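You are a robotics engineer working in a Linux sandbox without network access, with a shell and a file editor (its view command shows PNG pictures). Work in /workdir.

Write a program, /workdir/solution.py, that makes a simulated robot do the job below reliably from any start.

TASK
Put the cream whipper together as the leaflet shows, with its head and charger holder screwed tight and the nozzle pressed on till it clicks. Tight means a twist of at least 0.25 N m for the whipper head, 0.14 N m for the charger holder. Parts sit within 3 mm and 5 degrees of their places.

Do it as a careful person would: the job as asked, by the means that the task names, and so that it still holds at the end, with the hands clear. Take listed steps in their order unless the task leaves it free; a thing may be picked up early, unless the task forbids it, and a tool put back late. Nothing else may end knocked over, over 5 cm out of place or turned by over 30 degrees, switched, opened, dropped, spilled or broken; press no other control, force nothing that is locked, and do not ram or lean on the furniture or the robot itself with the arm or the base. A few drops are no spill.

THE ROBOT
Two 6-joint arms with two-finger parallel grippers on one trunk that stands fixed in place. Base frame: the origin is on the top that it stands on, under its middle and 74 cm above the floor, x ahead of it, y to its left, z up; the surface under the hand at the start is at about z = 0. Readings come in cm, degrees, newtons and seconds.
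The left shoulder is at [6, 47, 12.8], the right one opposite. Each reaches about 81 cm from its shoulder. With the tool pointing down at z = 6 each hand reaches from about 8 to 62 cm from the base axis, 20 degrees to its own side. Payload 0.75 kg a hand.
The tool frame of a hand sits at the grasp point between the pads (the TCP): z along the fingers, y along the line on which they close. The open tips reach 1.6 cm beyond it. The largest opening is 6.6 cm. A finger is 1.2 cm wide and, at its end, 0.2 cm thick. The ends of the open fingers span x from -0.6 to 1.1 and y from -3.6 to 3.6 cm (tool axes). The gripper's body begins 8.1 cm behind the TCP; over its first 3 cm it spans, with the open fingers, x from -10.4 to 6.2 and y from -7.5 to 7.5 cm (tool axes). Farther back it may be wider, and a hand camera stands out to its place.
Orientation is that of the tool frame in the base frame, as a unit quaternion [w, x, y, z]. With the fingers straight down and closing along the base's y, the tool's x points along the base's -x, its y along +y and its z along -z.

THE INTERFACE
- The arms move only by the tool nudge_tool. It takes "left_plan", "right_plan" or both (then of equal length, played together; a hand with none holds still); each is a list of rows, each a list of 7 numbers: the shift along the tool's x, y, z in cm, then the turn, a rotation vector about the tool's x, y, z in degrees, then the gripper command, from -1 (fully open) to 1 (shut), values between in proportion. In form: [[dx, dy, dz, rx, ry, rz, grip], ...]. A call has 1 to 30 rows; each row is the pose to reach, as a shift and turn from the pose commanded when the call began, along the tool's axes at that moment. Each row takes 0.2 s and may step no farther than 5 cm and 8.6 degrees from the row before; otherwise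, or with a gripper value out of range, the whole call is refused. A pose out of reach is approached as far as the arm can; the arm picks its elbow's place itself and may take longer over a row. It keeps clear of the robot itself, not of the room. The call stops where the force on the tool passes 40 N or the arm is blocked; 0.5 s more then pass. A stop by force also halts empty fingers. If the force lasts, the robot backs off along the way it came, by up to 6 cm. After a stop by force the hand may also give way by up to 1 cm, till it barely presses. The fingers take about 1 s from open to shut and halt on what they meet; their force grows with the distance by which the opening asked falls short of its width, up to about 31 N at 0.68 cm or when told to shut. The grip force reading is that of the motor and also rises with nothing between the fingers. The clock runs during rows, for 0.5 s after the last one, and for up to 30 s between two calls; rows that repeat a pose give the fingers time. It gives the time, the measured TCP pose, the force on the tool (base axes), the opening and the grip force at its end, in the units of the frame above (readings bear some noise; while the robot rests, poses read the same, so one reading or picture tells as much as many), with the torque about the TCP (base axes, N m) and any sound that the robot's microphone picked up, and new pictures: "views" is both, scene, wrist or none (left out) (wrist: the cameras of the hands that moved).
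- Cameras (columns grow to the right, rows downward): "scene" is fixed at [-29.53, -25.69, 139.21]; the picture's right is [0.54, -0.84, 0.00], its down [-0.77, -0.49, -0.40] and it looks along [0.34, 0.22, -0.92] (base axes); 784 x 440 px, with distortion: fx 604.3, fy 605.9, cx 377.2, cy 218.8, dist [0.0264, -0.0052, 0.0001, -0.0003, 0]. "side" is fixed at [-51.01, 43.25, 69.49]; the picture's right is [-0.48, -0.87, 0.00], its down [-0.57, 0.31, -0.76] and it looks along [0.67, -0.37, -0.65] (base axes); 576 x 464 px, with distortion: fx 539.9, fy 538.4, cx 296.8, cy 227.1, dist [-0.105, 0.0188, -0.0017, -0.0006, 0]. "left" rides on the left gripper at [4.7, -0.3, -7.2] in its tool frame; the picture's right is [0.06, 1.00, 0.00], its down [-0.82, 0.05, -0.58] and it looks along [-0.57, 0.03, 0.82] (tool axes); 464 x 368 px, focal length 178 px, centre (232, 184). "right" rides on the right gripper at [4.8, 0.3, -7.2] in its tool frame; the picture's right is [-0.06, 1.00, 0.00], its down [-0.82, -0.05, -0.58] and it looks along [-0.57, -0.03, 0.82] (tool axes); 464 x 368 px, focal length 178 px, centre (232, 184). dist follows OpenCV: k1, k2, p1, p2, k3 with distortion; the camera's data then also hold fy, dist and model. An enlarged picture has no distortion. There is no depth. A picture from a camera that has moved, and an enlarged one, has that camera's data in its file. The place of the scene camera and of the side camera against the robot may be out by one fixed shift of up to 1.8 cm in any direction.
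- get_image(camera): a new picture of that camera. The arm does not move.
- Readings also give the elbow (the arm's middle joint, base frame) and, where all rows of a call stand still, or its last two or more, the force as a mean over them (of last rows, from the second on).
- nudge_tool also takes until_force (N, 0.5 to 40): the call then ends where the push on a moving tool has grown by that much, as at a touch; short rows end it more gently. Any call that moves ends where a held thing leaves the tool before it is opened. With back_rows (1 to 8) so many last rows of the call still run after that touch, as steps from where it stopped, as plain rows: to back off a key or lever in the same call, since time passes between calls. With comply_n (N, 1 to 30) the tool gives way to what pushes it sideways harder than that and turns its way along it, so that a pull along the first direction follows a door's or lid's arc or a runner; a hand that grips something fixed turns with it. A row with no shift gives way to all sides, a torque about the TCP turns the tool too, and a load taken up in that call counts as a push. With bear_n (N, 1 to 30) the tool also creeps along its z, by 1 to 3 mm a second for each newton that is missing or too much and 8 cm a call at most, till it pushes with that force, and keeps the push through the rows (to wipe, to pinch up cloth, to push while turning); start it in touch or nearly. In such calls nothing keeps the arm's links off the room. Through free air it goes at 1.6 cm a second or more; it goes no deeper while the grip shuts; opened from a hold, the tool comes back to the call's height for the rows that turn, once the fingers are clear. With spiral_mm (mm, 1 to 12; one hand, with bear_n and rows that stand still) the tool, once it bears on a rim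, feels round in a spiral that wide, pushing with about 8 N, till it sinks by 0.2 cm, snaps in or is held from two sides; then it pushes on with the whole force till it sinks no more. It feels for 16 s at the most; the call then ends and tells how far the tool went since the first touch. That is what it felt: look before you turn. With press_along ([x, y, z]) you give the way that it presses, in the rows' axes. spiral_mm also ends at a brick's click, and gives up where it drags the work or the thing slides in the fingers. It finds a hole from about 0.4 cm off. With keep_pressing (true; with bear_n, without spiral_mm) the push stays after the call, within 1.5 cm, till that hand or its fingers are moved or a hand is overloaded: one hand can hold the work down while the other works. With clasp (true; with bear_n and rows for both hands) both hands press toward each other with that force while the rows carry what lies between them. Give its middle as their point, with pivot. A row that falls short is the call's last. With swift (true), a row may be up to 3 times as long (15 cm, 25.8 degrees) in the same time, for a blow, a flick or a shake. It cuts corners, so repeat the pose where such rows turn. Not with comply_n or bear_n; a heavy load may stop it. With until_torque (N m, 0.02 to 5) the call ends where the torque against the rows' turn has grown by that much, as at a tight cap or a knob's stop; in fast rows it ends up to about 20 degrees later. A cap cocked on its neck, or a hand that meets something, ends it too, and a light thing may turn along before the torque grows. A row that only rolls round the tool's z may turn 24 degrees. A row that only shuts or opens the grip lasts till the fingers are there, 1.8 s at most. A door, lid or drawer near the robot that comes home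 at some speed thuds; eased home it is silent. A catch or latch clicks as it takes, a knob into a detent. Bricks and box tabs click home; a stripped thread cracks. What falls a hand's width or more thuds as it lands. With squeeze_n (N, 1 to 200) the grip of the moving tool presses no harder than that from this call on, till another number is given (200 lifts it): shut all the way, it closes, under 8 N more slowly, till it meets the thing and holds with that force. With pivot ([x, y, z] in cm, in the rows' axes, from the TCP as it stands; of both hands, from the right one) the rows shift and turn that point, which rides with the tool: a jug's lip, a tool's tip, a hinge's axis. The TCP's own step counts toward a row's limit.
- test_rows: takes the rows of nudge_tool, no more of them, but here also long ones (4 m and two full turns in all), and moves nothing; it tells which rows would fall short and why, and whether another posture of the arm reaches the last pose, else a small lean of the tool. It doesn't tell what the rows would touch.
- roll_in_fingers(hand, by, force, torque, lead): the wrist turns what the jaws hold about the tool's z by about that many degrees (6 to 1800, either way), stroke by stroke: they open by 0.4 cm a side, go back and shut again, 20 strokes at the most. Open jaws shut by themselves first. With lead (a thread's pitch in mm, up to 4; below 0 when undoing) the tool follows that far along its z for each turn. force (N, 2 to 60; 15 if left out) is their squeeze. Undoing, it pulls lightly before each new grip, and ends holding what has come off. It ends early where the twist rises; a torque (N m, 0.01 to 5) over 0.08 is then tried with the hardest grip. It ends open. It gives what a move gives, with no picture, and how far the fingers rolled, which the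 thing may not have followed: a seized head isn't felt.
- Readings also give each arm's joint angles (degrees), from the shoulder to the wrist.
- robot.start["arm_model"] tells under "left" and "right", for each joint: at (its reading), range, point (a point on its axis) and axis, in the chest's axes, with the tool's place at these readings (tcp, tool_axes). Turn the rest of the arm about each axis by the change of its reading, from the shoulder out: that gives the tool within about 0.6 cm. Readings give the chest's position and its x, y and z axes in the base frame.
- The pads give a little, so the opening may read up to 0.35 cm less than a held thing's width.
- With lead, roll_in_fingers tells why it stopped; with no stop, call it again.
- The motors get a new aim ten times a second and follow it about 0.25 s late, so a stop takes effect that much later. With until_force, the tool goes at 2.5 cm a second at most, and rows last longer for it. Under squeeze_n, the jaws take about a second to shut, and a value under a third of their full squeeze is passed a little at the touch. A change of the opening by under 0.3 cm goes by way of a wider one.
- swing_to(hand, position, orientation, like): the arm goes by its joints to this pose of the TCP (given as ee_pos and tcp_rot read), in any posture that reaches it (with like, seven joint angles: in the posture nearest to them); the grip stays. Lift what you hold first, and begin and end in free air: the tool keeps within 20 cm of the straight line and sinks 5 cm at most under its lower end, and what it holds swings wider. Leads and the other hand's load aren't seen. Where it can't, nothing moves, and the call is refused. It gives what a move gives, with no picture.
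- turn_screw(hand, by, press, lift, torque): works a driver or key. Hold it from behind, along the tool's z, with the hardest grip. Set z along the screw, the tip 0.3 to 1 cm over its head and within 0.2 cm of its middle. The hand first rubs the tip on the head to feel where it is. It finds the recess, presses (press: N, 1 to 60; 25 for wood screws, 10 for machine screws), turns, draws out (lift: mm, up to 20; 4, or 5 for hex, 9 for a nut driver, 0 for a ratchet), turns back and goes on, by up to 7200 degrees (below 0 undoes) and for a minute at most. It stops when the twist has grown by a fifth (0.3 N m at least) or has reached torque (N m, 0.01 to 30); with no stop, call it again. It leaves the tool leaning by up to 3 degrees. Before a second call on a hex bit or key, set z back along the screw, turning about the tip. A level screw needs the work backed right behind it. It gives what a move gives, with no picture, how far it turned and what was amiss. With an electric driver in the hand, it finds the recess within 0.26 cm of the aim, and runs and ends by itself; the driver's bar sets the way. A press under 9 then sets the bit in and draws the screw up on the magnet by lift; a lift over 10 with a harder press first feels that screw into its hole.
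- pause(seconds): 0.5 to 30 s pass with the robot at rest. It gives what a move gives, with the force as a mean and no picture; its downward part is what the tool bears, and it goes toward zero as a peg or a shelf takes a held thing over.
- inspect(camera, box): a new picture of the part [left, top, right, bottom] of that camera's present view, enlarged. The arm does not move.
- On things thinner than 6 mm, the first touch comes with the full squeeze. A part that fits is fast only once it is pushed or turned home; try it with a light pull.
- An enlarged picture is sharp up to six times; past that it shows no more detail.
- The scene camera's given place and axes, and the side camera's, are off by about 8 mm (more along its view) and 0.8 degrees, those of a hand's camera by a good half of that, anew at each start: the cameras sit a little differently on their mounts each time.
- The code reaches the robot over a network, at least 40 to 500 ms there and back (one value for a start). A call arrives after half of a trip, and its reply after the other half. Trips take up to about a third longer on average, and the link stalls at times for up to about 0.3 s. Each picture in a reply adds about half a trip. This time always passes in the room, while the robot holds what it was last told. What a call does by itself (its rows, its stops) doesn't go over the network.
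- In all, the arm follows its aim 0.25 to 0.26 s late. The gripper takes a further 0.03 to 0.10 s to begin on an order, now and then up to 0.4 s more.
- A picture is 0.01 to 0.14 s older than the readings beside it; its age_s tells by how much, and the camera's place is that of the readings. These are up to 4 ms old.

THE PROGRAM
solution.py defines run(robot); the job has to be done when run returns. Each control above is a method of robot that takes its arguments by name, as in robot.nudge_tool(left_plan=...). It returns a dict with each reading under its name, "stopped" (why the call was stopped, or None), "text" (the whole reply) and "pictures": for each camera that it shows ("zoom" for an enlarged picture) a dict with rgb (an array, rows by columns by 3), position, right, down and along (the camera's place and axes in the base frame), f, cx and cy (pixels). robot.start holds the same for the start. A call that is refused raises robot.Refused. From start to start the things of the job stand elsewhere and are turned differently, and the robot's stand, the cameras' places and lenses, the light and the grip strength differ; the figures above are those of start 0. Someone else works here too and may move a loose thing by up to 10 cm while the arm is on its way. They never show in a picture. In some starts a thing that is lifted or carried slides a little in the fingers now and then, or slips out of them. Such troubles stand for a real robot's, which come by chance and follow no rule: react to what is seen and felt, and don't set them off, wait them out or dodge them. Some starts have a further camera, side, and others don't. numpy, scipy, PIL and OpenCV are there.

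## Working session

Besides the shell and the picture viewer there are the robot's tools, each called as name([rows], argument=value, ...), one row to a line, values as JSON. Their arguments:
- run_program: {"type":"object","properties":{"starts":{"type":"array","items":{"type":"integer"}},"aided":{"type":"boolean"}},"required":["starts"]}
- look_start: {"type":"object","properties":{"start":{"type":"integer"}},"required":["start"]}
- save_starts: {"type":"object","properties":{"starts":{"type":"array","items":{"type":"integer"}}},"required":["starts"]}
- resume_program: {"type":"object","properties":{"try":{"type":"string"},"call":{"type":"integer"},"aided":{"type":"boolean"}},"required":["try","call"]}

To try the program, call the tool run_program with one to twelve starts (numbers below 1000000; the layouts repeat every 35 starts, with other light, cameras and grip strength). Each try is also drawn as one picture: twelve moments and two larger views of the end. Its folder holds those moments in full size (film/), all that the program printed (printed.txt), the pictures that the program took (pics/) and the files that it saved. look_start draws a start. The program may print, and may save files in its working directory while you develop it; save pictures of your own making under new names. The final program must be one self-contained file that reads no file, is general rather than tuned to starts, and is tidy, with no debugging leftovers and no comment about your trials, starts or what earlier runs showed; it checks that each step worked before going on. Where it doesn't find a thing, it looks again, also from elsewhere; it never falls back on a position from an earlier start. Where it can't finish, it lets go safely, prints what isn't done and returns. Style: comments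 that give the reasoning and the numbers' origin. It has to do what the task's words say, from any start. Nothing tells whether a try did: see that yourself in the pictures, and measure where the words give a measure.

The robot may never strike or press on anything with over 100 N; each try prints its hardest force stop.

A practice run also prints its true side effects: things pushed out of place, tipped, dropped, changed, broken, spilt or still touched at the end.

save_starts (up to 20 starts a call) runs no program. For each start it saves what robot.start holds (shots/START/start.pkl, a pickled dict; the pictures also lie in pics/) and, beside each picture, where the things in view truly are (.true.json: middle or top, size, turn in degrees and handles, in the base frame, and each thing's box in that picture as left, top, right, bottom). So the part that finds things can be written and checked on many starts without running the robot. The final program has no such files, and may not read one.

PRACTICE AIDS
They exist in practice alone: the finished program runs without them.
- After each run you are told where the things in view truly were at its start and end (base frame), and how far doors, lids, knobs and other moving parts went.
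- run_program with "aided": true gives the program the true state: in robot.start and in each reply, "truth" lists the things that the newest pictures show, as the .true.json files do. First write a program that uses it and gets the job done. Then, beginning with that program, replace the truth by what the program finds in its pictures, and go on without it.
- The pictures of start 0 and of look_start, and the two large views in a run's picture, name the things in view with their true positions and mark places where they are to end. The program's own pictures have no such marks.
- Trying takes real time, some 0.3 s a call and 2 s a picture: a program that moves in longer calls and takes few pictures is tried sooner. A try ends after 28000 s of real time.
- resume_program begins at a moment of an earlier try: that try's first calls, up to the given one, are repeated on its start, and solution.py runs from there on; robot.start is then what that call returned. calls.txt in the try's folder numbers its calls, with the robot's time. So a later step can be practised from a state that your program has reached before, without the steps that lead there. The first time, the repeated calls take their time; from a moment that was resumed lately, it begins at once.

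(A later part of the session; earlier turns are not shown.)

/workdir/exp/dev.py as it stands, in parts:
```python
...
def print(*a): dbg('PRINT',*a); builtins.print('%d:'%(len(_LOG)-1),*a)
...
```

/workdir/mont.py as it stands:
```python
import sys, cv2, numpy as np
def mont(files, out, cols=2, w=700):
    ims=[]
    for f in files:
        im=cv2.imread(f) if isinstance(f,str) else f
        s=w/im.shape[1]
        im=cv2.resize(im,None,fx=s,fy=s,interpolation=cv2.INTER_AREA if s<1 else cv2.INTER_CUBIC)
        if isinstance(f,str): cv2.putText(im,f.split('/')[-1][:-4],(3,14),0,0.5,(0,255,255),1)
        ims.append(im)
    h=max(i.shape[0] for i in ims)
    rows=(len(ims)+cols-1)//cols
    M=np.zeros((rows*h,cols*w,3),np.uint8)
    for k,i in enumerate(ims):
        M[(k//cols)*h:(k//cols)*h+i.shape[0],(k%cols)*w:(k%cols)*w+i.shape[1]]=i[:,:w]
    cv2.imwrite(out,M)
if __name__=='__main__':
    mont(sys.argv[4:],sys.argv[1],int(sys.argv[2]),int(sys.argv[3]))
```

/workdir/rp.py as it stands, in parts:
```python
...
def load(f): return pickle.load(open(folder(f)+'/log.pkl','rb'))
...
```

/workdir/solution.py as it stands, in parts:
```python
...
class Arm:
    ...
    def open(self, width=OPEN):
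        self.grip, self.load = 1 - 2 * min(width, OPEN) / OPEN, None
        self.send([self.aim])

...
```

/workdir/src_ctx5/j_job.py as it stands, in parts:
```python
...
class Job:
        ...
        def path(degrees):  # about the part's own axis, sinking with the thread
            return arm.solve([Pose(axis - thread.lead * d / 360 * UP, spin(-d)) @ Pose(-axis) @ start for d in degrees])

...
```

```bash
cd /workdir; cat src/j_job.py
```

```text
# ---------------------------------------------------------------- the job

# Where the right hand looks from (x, y, heading); the left one mirrors them. The first three calibrate the arm.
LOOKOUTS = ((16, -29, 90), (9, -18, 30), (22, -15, 150), (-3, -22, 115), (14, -19, -40), (4, -18, -150), (22, -4, 60))


class Job:
    """The leaflet's steps. Each begins from what is known at the time, so after a mishap it can simply begin again."""

    def __init__(self, robot):
        survey = Survey()
        self.robot, self.arms = robot, {side: Arm(robot, side, survey) for side in SHOULDER}
        self.eyes = Eyes(robot, survey, self.arms)
        self.plan = Planner(self.arms, self.eyes)
        self.calibrated = False
        self.worker = self.site = None  # the arm that turns and presses, and where the bottle stood when it was chosen
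        self.helper = self.way_out = None  # the arm that holds the bottle just now, and the poses by which it came
        self.turned = {name: 0.0 for name in THREADS}
        self.idle = {name: [0.05] * 3 for name in THREADS}  # torque readings while a part ran freely: friction
        self.fast = set()  # the parts that are tight or clicked home

    def undone(self):
        steps = [("gasket", "in"), ("head", "on"), ("head", "tight"), ("charger", "in"), ("holder", "on"),
                 ("holder", "tight"), ("nozzle", "home")]
        return [(name, state) for name, state in steps
                if name not in (self.fast if state in ("tight", "home") else self.eyes.built)]

    def advance(self):
        """Do the next step, or what is needed before it."""
        name, state = self.undone()[0]
        lost, carrier = self.eyes.lost(), next((arm for arm in self.arms.values() if arm.load), None)
        if not self.calibrated:
            self.take_stock()
        elif carrier and not (carrier.load == name and carrier.firm):
            self.stow(carrier)
        elif name in lost or self.eyes.top in lost:
            self.seek(name, self.eyes.top)
        elif self.site is None or norm(self.eyes.pose("bottle").p - self.site) > 2:
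            self.choose_site()
        elif state == "tight":
            self.screw(name)
        else:
            self.bring(name)

    # ------------------------------------------------------------ getting about

    def route(self, arm, goal):
        if np.abs(arm.angles - goal).max() > 1.5:
            arm.swing(self.plan.room(arm, self.eyes.things()).route(goal))

    def travel(self, arm, pose, like=PARK):
        """Round everything to a pose, with the wrist bent as in like."""
        goal = arm.solve([pose], like)
        if goal is None or not bent(goal[0], like):
            raise Mishap(f"a pose is out of the {arm.side} arm's reach")
        if home(arm.angles) is not like:
            self.park(arm)
            arm.leap(like)
        self.route(arm, goal[0])

    def park(self, *arms):
        for arm in arms:
            if arm is self.helper:
                self.release()
            self.route(arm, home(arm.angles))

    def look_from(self, arm, x, y, heading):
        mirror = -1 if arm.side == "left" else 1
        room = self.plan.room(arm, self.eyes.things())
        for z in (24, 31):
            pose = Pose((x, mirror * y, z), hand(mirror * heading))
            if room.gap(arm.solve([pose], PARK), OPEN) > 3.5:  # so far may an arm be off before it is calibrated
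                self.travel(arm, pose)
                self.eyes.look(arm)
                return

    def take_stock(self):
        self.park(*self.arms.values())
        self.eyes.scan()
        for arm in self.arms.values():
            for lookout in LOOKOUTS[:3]:
                self.look_from(arm, *lookout)
            self.park(arm)
        self.calibrated = True
        if self.eyes.lost():
            self.seek(*self.eyes.lost())

    def seek(self, *names):
        """Look for things with the fixed cameras, then with the hands from all round."""
        def missing():
            return [name for name in self.eyes.lost() if name in names]

        self.park(*self.arms.values())
        self.eyes.scan()
        for arm in self.arms.values():
            for lookout in LOOKOUTS[::-1]:
                if missing():
                    self.look_from(arm, *lookout)
            self.park(arm)
        if missing():
            raise Mishap(f"the {missing()[0]} is nowhere to be seen")

    def choose_site(self):
        self.park(*self.arms.values())
        self.worker, spot = self.plan.site(self.eyes.things())
        if spot is not None:
            way = self.plan.fetch("bottle", self.eyes.things(), self.arms.values(), spot=spot)
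            self.pick("bottle", way)
            self.put(way.arm, spot)
        self.site = self.eyes.pose("bottle").p
        print(f"the {self.worker.side} arm builds the whipper at {self.site[:2].round()}")

    # ------------------------------------------------------------ taking and setting down

    def close_on(self, arm, name):
        arm.shut()
        if abs(arm.width - GRIPS[name].width) > 0.25:
            raise Mishap(f"the fingers closed to {arm.width:.1f} cm, which is not the {name}")

    def pick(self, name, way):
        arm, eyes, grip = way.arm, self.eyes, GRIPS[name]
        planned, slant = eyes.pose(name), -way.tool.axis[2]
        near = (SHAPES[name].height - grip.height + 1.4) / slant  # the tips just clear of its top

        def tool(back=0.0):
            return backed(grasp(name, eyes.pose(name), way.tool.R), back)

        self.park(*[other for other in self.arms.values() if other not in (arm, self.helper)])
        self.travel(arm, tool(way.hover))
        arm.open(opening_for(name))
        for back in (way.hover, near):
            arm.go(tool(back), within=0.6 if back > near else 0.15)
            eyes.sight(arm, name)
            room = self.plan.room(arm, without(eyes.things(), name))
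            if (norm(eyes.pose(name).p - planned.p) > 1.5 or room.gap(arm.solve(line(arm.tool, tool())), arm.width) < 0.2
                    or name == "head" and abs(wrap(eyes.pose(name).yaw - planned.yaw)) > 10):
                raise Mishap(f"the {name} has to be taken another way")
        arm.go(tool(near), within=0.12)
        arm.go(tool(), step=1.0, within=0.1)
        self.close_on(arm, name)
        hold = arm.tool.inv() @ eyes.pose(name)
        arm.load, arm.firm = name, True
        arm.hold = hold.moved((0, -hold(grip.height * UP)[1], 0))  # the pads have centred it
        del eyes.marks[name]
        arm.go(arm.tool.moved(2 * UP), step=0.7)
        self.check_hold(arm)
        arm.go(arm.tool.moved((way.hover * slant - 2) * UP))

    def check_hold(self, arm):
        self.eyes.look(arm)
        if not arm.firm:
            raise Mishap(f"the {arm.load} does not sit firmly in the fingers")

    def let_go(self, arm, name):
        arm.open(opening_for(name))
        arm.go(backed(arm.tool, 6), step=1.5)

    def taken(self, spot, name):
        solids = self.eyes.solids(self.eyes.things())
        return any(solid.distance(pose.inv()(spot + 0.5 * UP)) < SHAPES[name].radius + 0.5 for solid, pose in solids)

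    def put(self, arm, spot):
        """Carry the load to a spot of the table and stand it there."""
        cost, heading = self.plan.setting(arm, arm.load, arm.hold, self.eyes.things(), spot=spot)
        if cost == np.inf:
            raise Mishap(f"the {arm.load} can't be put down there")
        self.travel(arm, carrying(arm.hold, heading, spot + 10 * UP))
        self.eyes.look(arm)
        if self.taken(spot, arm.load):
            raise Mishap(f"the spot for the {arm.load} is taken")
        self.set_down(arm, heading, spot)

    def set_down(self, arm, heading, spot):
        name, eyes = arm.load, self.eyes
        arm.go(carrying(arm.hold, heading, spot + 1.2 * UP), step=1.5)
        for _ in range(3):  # the joints' friction may leave it hanging a little above the table
            arm.go(carrying(arm.hold, heading, spot - 0.15 * UP), step=0.3)
            if (arm.tool @ arm.hold).p[2] < 0.08:
                break
        eyes.expect(name, Pose((arm.tool @ arm.hold).p * (1, 1, 0), spin((arm.tool @ arm.hold).yaw)), 0.2)
        self.let_go(arm, name)
        eyes.sight(arm, name)

    def stow(self, arm):
        """Stand the load on the table: straight below if it is still low, else on the nearest free spot."""
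        foot, things = (arm.tool @ arm.hold).p, self.eyes.things()
        if foot[2] < 4 and not self.taken(foot * (1, 1, 0), arm.load):
            return self.set_down(arm, bearing(arm.tool.R[:, 1]) - 90, foot * (1, 1, 0))
        for spot in sorted(self.plan.free_spots(things, 6), key=lambda spot: norm(spot - foot))[:40:2]:
            if self.plan.setting(arm, arm.load, arm.hold, things, spot=spot)[0] < 2:
                return self.put(arm, spot)
        raise Mishap(f"there is no spot for the {arm.load}")

    def bring(self, name):
        """Fetch a part and set it on the whipper; one that only the far arm can take is handed over by the table."""
        arm = next((arm for arm in self.arms.values() if arm.load == name), None)
        if not arm:
            things, worker, other = self.eyes.things(), self.worker, self.plan.other(self.worker)
            way = self.plan.fetch(name, things, [worker] if name == "nozzle" else [worker, other])
            if self.helper:
                meanwhile = self.plan.fetch(name, things, [worker], beside=other.angles)
                if meanwhile and (not way or meanwhile.cost < way.cost + 1):
                    way = meanwhile
                else:
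                    self.park(worker, other)
            if not way:
                return self.hand_over(name)
            self.pick(name, way)
            arm = way.arm
        if name == "nozzle":
            self.steady()
        self.mount(arm, name)

    def hand_over(self, name):
        way, spot = self.plan.handover(name, self.eyes.things(), self.worker)
        self.pick(name, way)
        self.put(way.arm, spot)

    def mount(self, arm, name):
        eyes, seat = self.eyes, SEATS[name]
        cost, heading = self.plan.setting(arm, name, arm.hold, eyes.things())
        if cost == np.inf:
            raise Mishap(f"the {name} can't be set on from here")

        def tool(z, aside=0.0):
            return carrying(arm.hold, heading, seat_point(name, eyes.things(), z), aside)

        self.travel(arm, tool(seat.over + 3, seat.aside))
        self.check_hold(arm)
        arm.go(tool(seat.over + 1.2, seat.aside), within=0.3)
        eyes.sight(arm, "gasket" if name == "head" else seat.on)
        if name == "head":
            eyes.expect("bottle", Pose(eyes.pose("gasket").p * (1, 1, 0)), 0.05)
        arm.go(tool(seat.over + 0.7), within=0.07)
        if seat.over > seat.entry + 1:
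            arm.go(tool(seat.entry + 0.7), step=0.8, touching=True)
        arm.go(tool(seat.rest + (0.1 if name == "gasket" else -0.1)), step=0.3, touching=True)
        short = (arm.tool @ arm.hold).p[2] - seat_point(name, eyes.things(), seat.rest)[2]
        self.last_short = short
        if short > (0.8 if name == "gasket" else 0.4):  # the tips that hold the gasket meet the rim before it does
            raise Mishap(f"the {name} stopped {short:.1f} cm above its seat")
        if name == "nozzle":
            self.press(arm)
        z = eyes.built[seat.on] + seat.rest - 0.5 * (name == "nozzle")
        eyes.add(name, Pose((*seat_point(name, eyes.things(), 0)[:2], z), spin((arm.tool @ arm.hold).yaw)))
        self.let_go(arm, name)
        try:
            eyes.sight(arm, name)
        except Mishap:
            eyes.remove(name)
            self.fast.discard(name)
            raise

    def press(self, arm):
        """Push the nozzle down, a little harder each time, till it is heard to click."""
        there = arm.solve([arm.tool.moved(-0.1 * UP)])
        for force in range(8, 33, 4):
            arm.follow(there, push=-force * UP, rest=1)
            if "snap" in arm.reply["text"] or "click" in arm.reply["text"]:
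                self.fast.add("nozzle")
                break
        arm.follow(arm.solve([arm.tool]), touching=True)
        if "nozzle" not in self.fast:
            raise Mishap("the nozzle did not click")

    # ------------------------------------------------------------ holding the bottle and screwing

    def steady(self):
        """The other arm takes the bottle from the side, as it would otherwise spin or tip."""
        if self.helper:
            return
        arm, eyes = self.plan.other(self.worker), self.eyes
        self.park(self.worker)
        cost, heading = self.plan.steadying(arm, eyes.things())
        if cost == np.inf:
            self.site = None
            raise Mishap("the bottle can't be held where it stands")
        arm.open()
        self.travel(arm, stance(eyes.pose("bottle"), heading)[0], READY)
        for i in (1, 2):
            arm.go(stance(eyes.pose("bottle"), heading)[i], within=0.3)
            eyes.sight_flank(arm)
        poses = stance(eyes.pose("bottle"), heading)
        arm.go(backed(poses[3], 4.5), within=0.1)
        self.helper, self.way_out = arm, poses[2::-1]
        arm.go(poses[3], step=0.7)
        arm.shut()
        eyes.loosen()
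        if abs(arm.width - 6) > 0.3:
            raise Mishap("the fingers did not close on the bottle")

    def release(self):
        arm, self.helper = self.helper, None
        arm.open()
        for pose in self.way_out:
            arm.go(pose, step=1.2)
        self.eyes.loosen()

    def screw(self, name):
        """Turn a part down its thread stroke by stroke, until the wrist feels the twist asked for."""
        arm, eyes, thread = self.worker, self.eyes, THREADS[name]
        self.steady()
        clear = SHAPES[name].height - GRIPS[name].height + 1.3
        outward = bearing(eyes.pose(name).p - SHOULDER[arm.side])

        def tool(lift):  # as far back as the wrist can roll, with the fingers beside the lever
            poses = [grasp(name, eyes.pose(name), hand(outward + back)) for back in range(160, -30, -5)]
            return next(pose for pose in poses if name != "head" or misses_lever(pose, eyes.pose(name))).moved(lift * UP)

        self.travel(arm, tool(clear + 2))
        arm.open(opening_for(name))
        above = True
        while name not in self.fast:
            if self.turned[name] > thread.travel + 400:
                raise Mishap(f"the {name} does not get tight")
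            if above:
                arm.go(tool(clear), within=0.3)
                eyes.sight(arm, name)
                arm.go(tool(clear), within=0.1)
            arm.go(tool(0), step=1.0, within=0.1)
            self.close_on(arm, name)
            before = arm.angles[5]
            if self.stroke(arm, name) >= thread.enough:
                self.fast.add(name)
            turned = arm.angles[5] - before
            self.turned[name] += turned
            seat = SEATS[name]
            z = eyes.built[seat.on] + seat.rest - thread.lead * min(self.turned[name], thread.travel) / 360
            eyes.add(name, Pose((*eyes.pose(name).p[:2], z), spin(eyes.pose(name).yaw - turned)))
            arm.open(opening_for(name))
            above = name == "head" or name in self.fast
            arm.go(arm.tool.moved(clear * above * UP), step=1.2)
            if name not in self.fast:  # the roll back is longer than half a turn, so it goes by the joints
                arm.swing(arm.solve([tool(clear * above)], PARK))
        eyes.sight(arm, name)

    def stroke(self, arm, name):
        """Roll as far as the wrist goes or until the part is tight; returns by how much the twist has grown (N m).

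        Past its seat the head gains 0.065 N m a degree and soon squirts out of the pads. So the roll goes by single
        steps, each with a reading: at its beginning, where the seat is due, and wherever the twist has begun to grow.
        """
        thread, start, roll, axis, width = THREADS[name], arm.tool, arm.angles[5], self.eyes.pose(name).p, arm.width

        def roll_through(degrees, **options):  # about the part's own axis, sinking with the thread
            poses = [Pose(axis - thread.lead * d / 360 * UP, spin(-d)) @ Pose(-axis) @ start for d in degrees]
            return arm.follow(arm.solve(poses), touching=True, **options)

        end, due = 160 - roll, thread.travel - 15 - self.turned[name]
        done, wary, grown = 0.0, 5.0, [0.0]
        while done < end + 10 * (grown[-1] > 0.07):
            if done >= wary and grown[-1] < 0.07 and not due <= done < due + 40:
                goal, step = (min(due, end), 7.5) if done < due else (end, 2.5)
                if roll_through([*np.arange(done + step, goal, step), goal], until_torque=0.13):
                    done = goal
                else:
                    done = arm.angles[5] - roll
                    wary = done + 12
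                continue
            done += np.clip((thread.aim - grown[-1]) / thread.slope, 1, 3)
            roll_through([done])
            twist = (arm.twist + arm.pause().twist) / 2
            grown.append(twist - np.median(self.idle[name]))
            if grown[-1] < 0.07:
                self.idle[name].append(twist)
            slipping = arm.width < width - 0.05 or max(grown[-2:]) < max(grown)
            if grown[-1] >= thread.aim or slipping and max(grown) > 0.6 * thread.aim:
                break
        arm.follow(arm.solve([arm.tool]), touching=True)
        self.last_stroke = (round(self.turned[name] + done), np.median(self.idle[name]).round(2), np.round(grown, 2), width, arm.width)
        return max(grown)

    # ------------------------------------------------------------ mishaps

    def regroup(self):
        """Free the hands from whatever they touch, keeping a part that is still held."""
        for arm in self.arms.values():
            if arm is self.helper:
                continue
            if arm.load and arm.pause().width < GRIPS[arm.load].width - 0.6:
                arm.load = None
            if not arm.load:
                arm.open(max(arm.width + 2, 4))
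                if arm.tool.p[2] < 24:
                    arm.go(backed(arm.tool, 6))
            elif arm.load in SEATS and SEATS[arm.load].on in self.eyes.marks:
                seat = SEATS[arm.load]
                below = seat_point(arm.load, self.eyes.things(), seat.over + 2) - (arm.tool @ arm.hold).p
                if norm(below[:2]) < 2 and below[2] > 0:
                    arm.go(arm.tool.moved(below[2] * UP), step=1.0)
```

```bash
cd /workdir; ls runs; cat dt.sh; grep -h -i "refus" runs/*/dev.txt runs/*/printed.txt | cut -c1-400 | sort | uniq -c | head; cat rp.py; cat dv.py
```

```text
002_start0
003_start15
004_start6
005_start6
006_start6
007_start6
008_start6
009_start6
010_start6
011_start6
012_start6
013_start6
014_start6
015_start6
016_start6
017_start6
018_start6
019_start6
020_start0
020_start1
020_start2
020_start3
020_start4
020_start5
020_start6
020_start7
020_start8
020_start9
021_start10
021_start11
021_start12
021_start13
021_start14
021_start15
021_start16
021_start17
021_start18
021_start19
022_start6
023_start6
024_start12
024_start2
024_start5
024_start6
025_start6
026_start12
026_start2
026_start5
026_start6
#!/bin/bash
# dt.sh run [from [to]] : condensed dev trace
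awk -v a=${2:-0} -v b=${3:-99999} '$1+0>=a && $1+0<=b' runs/$1*/dev.txt | grep -v "   view\|  cal " | cut -c1-${W:-175}
      1 100  190 PRINT the left arm's move was refused (it found no way there; nothing moved)
      1 100: the left arm's move was refused (it found no way there; nothing moved)
      1 101  190 PRINT the left arm's move was refused (it found no way there; nothing moved)
      1 101: the left arm's move was refused (it found no way there; nothing moved)
      1 103  192 PRINT the left arm's move was refused (it found no way there; nothing moved)
      1 103: the left arm's move was refused (it found no way there; nothing moved)
      1 104  193 PRINT the left arm's move was refused (it found no way there; nothing moved)
      1 104: the left arm's move was refused (it found no way there; nothing moved)
      1 106  195 PRINT the left arm's move was refused (it found no way there; nothing moved)
"""Offline replay: rp.replay(folder, upto, own=False) runs the current sources (or the run's own solution.py) on the logged replies."""
import sys,glob,pickle,cv2,numpy as np,os
from mont import mont
class Stop(BaseException): pass
def unpack(r):
    r=dict(r); r['pictures']={k:dict(p,rgb=cv2.imdecode(p['rgb'],1)) for k,p in r['pictures'].items()}; return r
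def folder(n): return n if os.path.isdir(str(n)) else sorted(glob.glob(f'/workdir/runs/{n}'+('*' if 'start' not in str(n) else '')))[0]
def load(f): return pickle.load(open(folder(f)+'/log.pkl','rb'))
class Robot:
    class Refused(Exception): pass
    def __init__(s,L,upto,hook): s.L=L; s.i=0; s.hook=hook; s.miss=0; s.upto=upto; s.start=unpack(L[0][2])
    def __getattr__(s,n):
        def f(**k):
            if s.i>=min(s.upto,len(s.L)-1): raise Stop
            if n=='swing_to' and s.L[s.i+1][0]!=n: raise s.Refused('refused')
            if s.L[s.i+1][0]!=n:
                s.miss+=1
                if s.miss>25: print('DIVERGED at',s.i,n,s.L[s.i+1][0]); raise Stop
                if n in('nudge_tool','pause'): return unpack(next(s.L[j][2] for j in range(s.i,-1,-1) if 'time' in s.L[j][2]))
                while s.L[s.i+1][0]!=n: s.i+=1
            s.i+=1
            if s.hook: s.hook(s.i)
            return unpack(s.L[s.i][2])
        return f
def source(f=None):
    G={'__name__':'sol'}
    for p in [folder(f)+'/solution.py'] if f else sorted(glob.glob('/workdir/src/[a-z]_*.py'))+['/workdir/exp/dev.py']: exec(compile(open(p).read(),p,'exec'),G)
    return G
def replay(f,upto=10**9,own=True,hook=None):
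    """returns (globals, job, log); stops before call upto+1"""
    G=source(f if own else None); L=load(f); G['_ST']['replay']=1
    J=G['Job']; init=J.__init__; box=[]
    def i2(self,*a): box.append(self); init(self,*a)
    J.__init__=i2
    try: G['_run'](G['_Spy'](Robot(L,upto,hook and (lambda i:hook(G,box[0],L,i)))))
    except Stop: pass
    return G,box[0],L
def pic(L,i):
    r=unpack(L[i][2]); return next(iter(r['pictures'].values()))
def draw(G,view,items,S=2,gain=1.3,col=(0,255,0),im=None):
    if im is None: im=np.clip(cv2.resize(view.rgb[...,::-1],None,fx=S,fy=S,interpolation=cv2.INTER_CUBIC)*float(gain),0,255).astype('u1')
    for sh,po in items:
        o=G['Outline'](view,sh,po,[x for x in items if x[1] is not po],spacing=8/S)
        for u in (o.uv+.5)*S-.5: cv2.circle(im,tuple(np.int32(u*16)),12,col,-1,cv2.LINE_AA,4)
    return im
def sheet(f,calls,out='/workdir/v/m.png',cols=4,w=400):
    L=load(f); ims=[]
    for i in calls:
        if i<len(L) and L[i][2]['pictures']:
            im=np.clip(pic(L,i)['rgb'][...,::-1]*1.2,0,255).astype('u1').copy(); cv2.putText(im,str(i),(3,16),0,.6,(0,255,255),2); ims.append(im)
    mont(ims,out,cols,w)
if __name__=='__main__':
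    a=sys.argv[2:]; calls=[]
    for x in a: calls+=list(range(int(x.split('-')[0]),int(x.split('-')[-1])+1))
    sheet(sys.argv[1],calls)
import sys,glob,pickle,json,time,os
for _f in sorted(glob.glob('/workdir/src/[a-k]_*.py')): exec(compile(open(_f).read(),_f,'exec'))
from mont import mont
np.set_printoptions(precision=2, suppress=True, linewidth=170)
SH={'whipper bottle':BOTTLE,'whipper gasket':GASKET,'whipper head':HEAD,'gas charger':CHARGER,'charger holder':HOLDER,'whipper nozzle':NOZZLE}
def q2R(q): return Rotation.from_quat([q[1], q[2], q[3], q[0]]).as_matrix()
def tpose(t):
    p=vec(*t['centre'][:2],t['foot_top_z'][0]); R=spin(t['yaw'])
    if 'head' in t['name']: p=p-R@vec(0,0.65,0)
    return Pose(p,R)
def draw(view,items,S=2,gain=1.3,col=(0,255,0),im=None):
    if im is None: im=np.clip(cv2.resize(view.rgb[...,::-1],None,fx=S,fy=S,interpolation=cv2.INTER_CUBIC)*float(gain),0,255).astype('u1')
    for sh,po in items:
        o=Outline(view,sh,po,[x for x in items if x[1] is not po],spacing=8/S)
        for u in (o.uv+.5)*S-.5: cv2.circle(im,tuple(np.int32(u*16)),12,col,-1,cv2.LINE_AA,4)
    return im
def crop(im,view,P,half,S=2):
    u=(view.pixels(P)+.5)*S; h=int(half*view.scale(P)*S)
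    return cv2.getRectSubPix(im,(2*h,2*h),tuple(map(float,u)))
def qfit(view,sh,po,sig,reach=30,others=()):
    sig=np.array(sig,float)
    if reach:
        o=Outline(view,sh,po,others,clip=False); s,m=o.best_shift(reach)
        c=po(sh.middle); d=view.rays(view.pixels(c)+s); po=po.moved(view.pose.p+d*((c-view.pose.p)@view.pose.axis)-c)
    x=np.zeros(6)
    for r in (8,6,4,3,2,1.5,1.5):
        o=Outline(view,sh,po,others); e,w=o.offsets(r); J=o.sensitivity(po.p)
        w=w/(1+(e/(r/2))**2)
        dx=np.linalg.solve(J.T@(w[:,None]*J)/4+np.diag(sig**-2),J.T@(w*e)/4-x/sig**2); x+=dx; po=po.moved(dx[:3],dx[3:])
    return po,float((w*(abs(e)<1.2)).mean())
SH.update({'charger block':BLOCK,'leaflet':LEAFLET})
def LOG(s): return pickle.load(open(f'/workdir/runs/{"020" if s<10 else "021"}_start{s}/log.pkl','rb'))
def CAM(s,k):
    C=pickle.load(open('/workdir/cams.pkl','rb')); L=LOG(s)
    v=View(L[0][1]['pictures']['side'] if k=='side' else L[1][1]['pictures']['scene']); v.pose=Pose(*C[s,k]); return v,C[s]
```

```bash
cd /workdir; cat hands.py t29.py t30.py; grep -n "swing_to" runs/026*/calls.txt | cut -c1-260 | head -20
```

```text
"""collect all in-hand looks of aided runs: (run, call, name, side, picture, mount, width, hold before, tool, true centre - survey offset, true tilt)"""
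from rp import *
import pickle,sys
out=pickle.load(open('hands.pkl','rb')) if os.path.exists('hands.pkl') else {}
for f in sys.argv[1:]:
    G=source(f); L=load(f); G['_ST']['replay']=1
    E=G['Eyes']; ih=E.in_hand; P=G['Pose']; pk=lambda p:(p.p.copy(),p.R.copy())
    def spy(self,arm,view,*a,**k):
        i=len(G['_LOG'])-1; T=G['_T']; n=arm.load
        off=np.median([ (self.pose(m).p-G['_tp'](T[m]).p) for m in self.marks if m in T and m not in ('block',) and T[m]['tilt']<2] or [np.zeros(3)],0)
        out[os.path.basename(folder(f)),i]=dict(name=n,side=arm.side,pic=L[i][2]['pictures'][arm.side],mount=pk(self.survey.mount(arm.side)),width=arm.width,hold=pk(arm.hold),tool=pk(arm.tool),true=T.get(n),off=off*(1,1,0))
        return ih(self,arm,view,*a,**k)
    E.in_hand=spy
    try: G['_run'](G['_Spy'](Robot(L,int(os.environ.get('UPTO',10**9)),None)))
    except BaseException as e: print(f,'end',repr(e)[:80])
pickle.dump(out,open('hands.pkl','wb')); print(len(out))
from dv import *
H=pickle.load(open('hands.pkl','rb'))
def close(h):
    v=View(dict(h['pic'],rgb=cv2.imdecode(h['pic']['rgb'],1)),Pose(*h['mount'])); v.covers=[(hull,Pose()) for hull in finger_hulls(h['width'])]; return v
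if __name__=='__main__':
    ims=[]
    for k in [('024_start6',60),('024_start2',39),('024_start5',49)]:
        h=H[k]; v=close(h); hold=Pose(*h['hold']); sh=SHAPES[h['name']]
        pinch=hold.inv()(vec(TIP_X,0,TIP))
        f=fit(v,sh,hold,[0.12,0.05,0.03,0.3,0.3,2],0.2*v.scale(hold.p),origin=pinch)
        im=draw(v,[(sh,f.pose)],S=6,gain=1.6); ims.append(crop(im,v,hold(sh.middle),3.2,6)); print(k,f.merit,hold(.88*UP),f.pose(.88*UP))
    mont(ims,'v/m.png',3,620)
from t29 import *
def firm(v,sh,hold):
    return fit(v,sh,hold,[0.12,0.05,0.03,0.3,0.3,2],0.2*v.scale(hold(sh.middle)),origin=hold.inv()(vec(TIP_X,0,TIP)))
def search(v,name,hold):
    sh=SHAPES[name]; pad=vec(TIP_X,0,TIP); c=[]
    room=sh.height-hold.inv()(pad)[2]
    for slide in np.arange(-0.4,room+0.3,0.4):
        for sw in range(-30,31,10):
            p=Pose(pad,pitch(sw))@Pose(-pad)@hold@Pose((0,0,-slide))
            o=Outline(v,sh,p,spacing=5)
            if len(o)>8: c.append((o.best_shift(0.3*v.scale(p(sh.middle)))[1],p))
    c.sort(key=lambda x:-x[0])
    F=[fit(v,sh,p,[0.25,0.05,0.3,0.5,5,4],0.3*v.scale(p(sh.middle)),origin=p.inv()(pad)) for m,p in c[:4]]
    return max(F,key=lambda f:f.merit)
def rep(h,f):
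    P=Pose(*h['tool'])@f.pose; t=h['true']; n=h['name']
    return '%.2f %s t%4.1f'%(f.merit,P(SHAPES[n].middle+(vec(0,.65,0) if n=='head' else 0))-t['centre']-h['off'],angle_between(P.axis,UP))
if __name__=='__main__':
  for k,h in H.items():
    if len(sys.argv)>1 and not any(a in k[0] or a==h['name'] for a in sys.argv[1:]): continue
    v=close(h); hold=Pose(*h['hold']); n=h['name']; sh=SHAPES[n]
    a=firm(v,sh,hold); t=time.process_time(); b=search(v,n,hold); t=time.process_time()-t
    P=GRIPS[n].height*UP
    print(k[0][:3],k[0][9:],k[1],n[:4],'true t%d'%h['true']['tilt'],'| firm',rep(h,a),'| loose',rep(h,b),'slide %.2f sw %.0f'%((a.pose(P)-b.pose(P))@a.pose.axis,angle_between(a.pose.axis,b.pose.axis)),'%.1fs'%t)
runs/026_start12/calls.txt:117:117 302.9 s swing_to
runs/026_start2/calls.txt:106:106 218.5 s swing_to
runs/026_start5/calls.txt:85:85 209.1 s swing_to
runs/026_start5/calls.txt:226:226 485.4 s swing_to
runs/026_start5/calls.txt:292:292 623.0 s swing_to
runs/026_start6/calls.txt:111:111 202.2 s swing_to
```

```bash
cd /workdir; grep -l "no way" runs/*/dev.txt; grep -n "no way" runs/026*/dev.txt | head; python3 - <<'E'
from rp import *
import glob
for f in sorted(glob.glob('runs/02[3-6]*')):
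    if not os.path.exists(f+'/log.pkl'): continue
    L=load(f)
    for i,(n,k,r) in enumerate(L):
        if n=='swing_to':
            h=k['hand']; p=next(L[j][2] for j in range(i-1,-1,-1) if 'time' in L[j][2])
            print(f[5:],i,h,np.round(p[h+'_joint angles']),'->',np.round(r[h+'_joint angles']),'%.1fs'%(r['time']-p['time']))
E
./dt.sh 026_start6 95 115
```

```text
runs/024_start2/dev.txt
runs/024_start6/dev.txt
runs/026_start6/dev.txt
runs/026_start6/dev.txt:71:107  196 PRINT the left arm's move was refused (it found no way there; nothing moved)
026_start12 117 left [  0. -18.   0.  91.   0. 109.   0.] -> [  0. -18.   0.  91.  -0. -34.   0.] 4.1s
026_start2 106 right [  0. -18.   0.  91.   0. 109.   0.] -> [  0. -18.   0.  91.   0. -34.  -1.] 3.6s
026_start5 85 left [ -1. -20.   0.  91.   2. 109.  -1.] -> [  0. -19.   0.  91.   0. -34.  -0.] 3.9s
026_start5 226 left [ -0. -19.   0.  91.   0. -35.  -0.] -> [ -0. -19.   0.  92.   0. 109.  -0.] 3.9s
026_start5 292 left [  0. -20.   0.  91.  -0. 109.  -0.] -> [  0. -19.   0.  91.  -0. -35.   0.] 3.9s
026_start6 111 left [ -0. -20.   0.  91.   1. 109.  -0.] -> [  0. -19.   0.  91.   0. -34.   0.] 3.6s
 96  180   hand head 0.64 pinch [ 0.23 -0.03  1.46] axis [ 0.01 -0.   -1.  ] w 5.64 err [ 0.28 -0.09 -0.  ] tilt 0.4/0
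 96  180   sight gasket 0.86 [ 0.27 -0.11] fit-mark [ 0.01  0.01 -0.09] tilt 0.7 true z [12.8, 13.9]
105  190   sight head 0.79 [ 0.23 -0.13]y0 fit-mark [ 0.01 -0.02 -0.12] tilt 0.5 true z [12.8, 17.2]
105  190   short -0.00
105  190 >> screw head
105  190 >> steady
107  196 PRINT the left arm's move was refused (it found no way there; nothing moved)
107  196 >> regroup
109  198 >> screw head
109  198 >> steady
115  213   sight bottle 0.53 [ 0.36 -0.11] fit-mark [0.48 0.33 0.  ] tilt 0.3 true z [0.0, 13.4]
```

```bash
cd /workdir; python3 - <<'E'
from rp import *
import re
for f in ['024_start2','024_start6','026_start6']:
    L=load(f); seen=set()
    for l in open(f'runs/{f}/dev.txt'):
        if 'no way' in l:
            i=int(l.split()[0]); h='left' if 'left' in l else 'right'
            p=next(L[j][2] for j in range(i,-1,-1) if 'time' in L[j][2])
            print(f,i,h,p[h+'_joint angles'],p[h+'_gripper_width'],p[('right' if h=='left' else 'left')+'_ee_pos'])
L=load('026_start6')
for i in range(106,112): print(i,L[i][0],L[i][2].get('left_joint angles'),L[i][2].get('left_gripper_width'), str(L[i][1])[:200] if L[i][0]=='swing_to' else '')
E
grep -n "leap\|swing_to" runs/024_start2/solution.py
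```

```text
024_start2 101 left [-0.8, -20.1, 0.0, 91.2, 1.4, 109.0, -0.7] 6.62 [30.06, -46.84, 32.49]
024_start2 104 left [-0.8, -20.1, 0.0, 91.2, 1.4, 109.0, -0.7] 6.62 [30.07, -46.85, 32.52]
024_start2 107 left [-0.8, -20.1, 0.0, 91.2, 1.4, 109.0, -0.7] 6.62 [30.11, -46.87, 32.55]
024_start2 110 left [-0.8, -20.1, 0.0, 91.2, 1.4, 109.0, -0.7] 6.62 [30.12, -46.87, 32.58]
024_start2 113 left [-0.8, -20.1, 0.0, 91.2, 1.4, 109.0, -0.7] 6.62 [30.13, -46.89, 32.58]
024_start6 100 left [-0.1, -20.3, 0.0, 91.2, 0.6, 109.3, 0.1] 6.6 [30.03, -46.89, 32.68]
024_start6 103 left [-0.1, -20.3, 0.0, 91.2, 0.6, 109.3, 0.1] 6.6 [30.03, -46.9, 32.73]
024_start6 106 left [-0.1, -20.3, 0.0, 91.2, 0.6, 109.3, 0.1] 6.6 [30.02, -46.92, 32.79]
024_start6 109 left [-0.1, -20.3, 0.0, 91.2, 0.6, 109.3, 0.1] 6.6 [30.01, -46.93, 32.83]
024_start6 112 left [-0.1, -20.3, 0.0, 91.2, 0.6, 109.3, 0.1] 6.6 [30.0, -46.94, 32.89]
024_start6 115 left [-0.1, -20.3, 0.0, 91.2, 0.6, 109.3, 0.1] 6.6 [30.0, -46.94, 32.92]
026_start6 107 left [-0.1, -20.2, 0.0, 91.2, 0.8, 109.1, -0.2] 6.6 [29.88, -46.87, 32.77]
106 nudge_tool [-0.1, -20.2, 0.0, 91.2, 0.8, 109.1, -0.2] 6.6 
107 nudge_tool [-0.1, -20.2, 0.0, 91.2, 0.8, 109.1, -0.2] 6.6 
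108 nudge_tool [-0.1, -20.2, 0.0, 91.2, 0.8, 109.1, -0.2] 6.6 
109 nudge_tool [-0.1, -20.2, 0.0, 91.2, 0.8, 109.1, -0.2] 6.6 
110 nudge_tool [-0.1, -20.2, 0.0, 91.2, 0.8, 109.1, -0.2] 6.6 
111 swing_to [0.1, -18.7, 0.0, 91.0, 0.1, -34.2, 0.1] 6.6 {'hand': 'left', 'position': [42.45600832108221, 47.0, 68.33822716161531], 'orientation': [0.9483236552061993, 0.0, 0.31730465640509214, 0.0], 'like': [-0.0, -19.0, 0.0, 91.0, -0.0, -35.0, -0.0]}
889:    def leap(self, angles):
893:        self.call("swing_to", hand=self.side, position=pose.p.tolist(), orientation=[w, x, y, z],
918:                self.leap(self.angles)  # so that the robot's aim is known again
1633:            arm.leap(like)
```

```bash
cd /workdir; grep -n "^READY" runs/024_start2/solution.py runs/025*/solution.py; sed -n 1625,1636p runs/024_start2/solution.py; sed -n 885,897p runs/024_start2/solution.py; ./dt.sh 026_start6 190 260 | head -70
```

```text
runs/024_start2/solution.py:791:READY = vec(0, -19, 110, 0, -35, 0)  # the same with the wrist bent up, as it is for a grip from the side

    def travel(self, arm, pose, like=PARK):
        """Round everything to a pose, with the wrist bent as in like."""
        goal = arm.solve([pose], like)
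        if goal is None or not bent(goal[0], like):
            raise Mishap(f"a pose is out of the {arm.side} arm's reach")
        if home(arm.angles) is not like:
            self.park(arm)
            arm.leap(like)
        self.route(arm, goal[0])

    def park(self, *arms):
            if "amount asked" not in self.reply["stopped"]:
                raise Mishap(f"the {self.side} arm stopped ({self.reply['stopped']})")
        return not self.reply["stopped"]

    def leap(self, angles):
        """The robot's own move by the joints, which unlike rows can pass a straight wrist."""
        pose = links(self.side, angles)[2]
        x, y, z, w = Rotation.from_matrix(pose.R).as_quat().tolist()
        self.call("swing_to", hand=self.side, position=pose.p.tolist(), orientation=[w, x, y, z],
                  like=np.insert(angles * self.signs, 2, 0).tolist())
        self.aim, self.sag = angles.copy(), np.zeros(6)

    def steps(self, a, b):
195  362   stroke 1077 0.05 [ 0.    0.01  0.02 -0.08 -0.05  0.02  0.04] 5.72 5.72
202  381   sight head 0.61 [ 0.19 -0.11]y1 fit-mark [-0.01 -0.01 -0.02] tilt 0.2 true z [11.9, 16.3]
211  391 >> stroke right head
234  413   stroke 1108 0.05 [ 0.    0.02 -0.01 -0.01 -0.02 -0.02  0.03  0.04  0.    0.1   0.19  0.38] 5.64 5.64
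237  416   sight head 0.64 [ 0.22 -0.09]y-0 fit-mark [-0.03 -0.01 -0.08] tilt 0.2 true z [11.9, 16.3]
239  425 >> release
245  441 >> pick charger right lean 0 cost 0.1
250  454   sight charger 0.91 [-0.   -0.18] fit-mark [-0.05 -0.02 -0.03] tilt 0.3 true z [0.0, 6.5]
258  460   sight charger 0.85 [ 0.04 -0.2 ] fit-mark [-0.01 -0.02  0.06] tilt 0.1 true z [0.0, 6.5]
```

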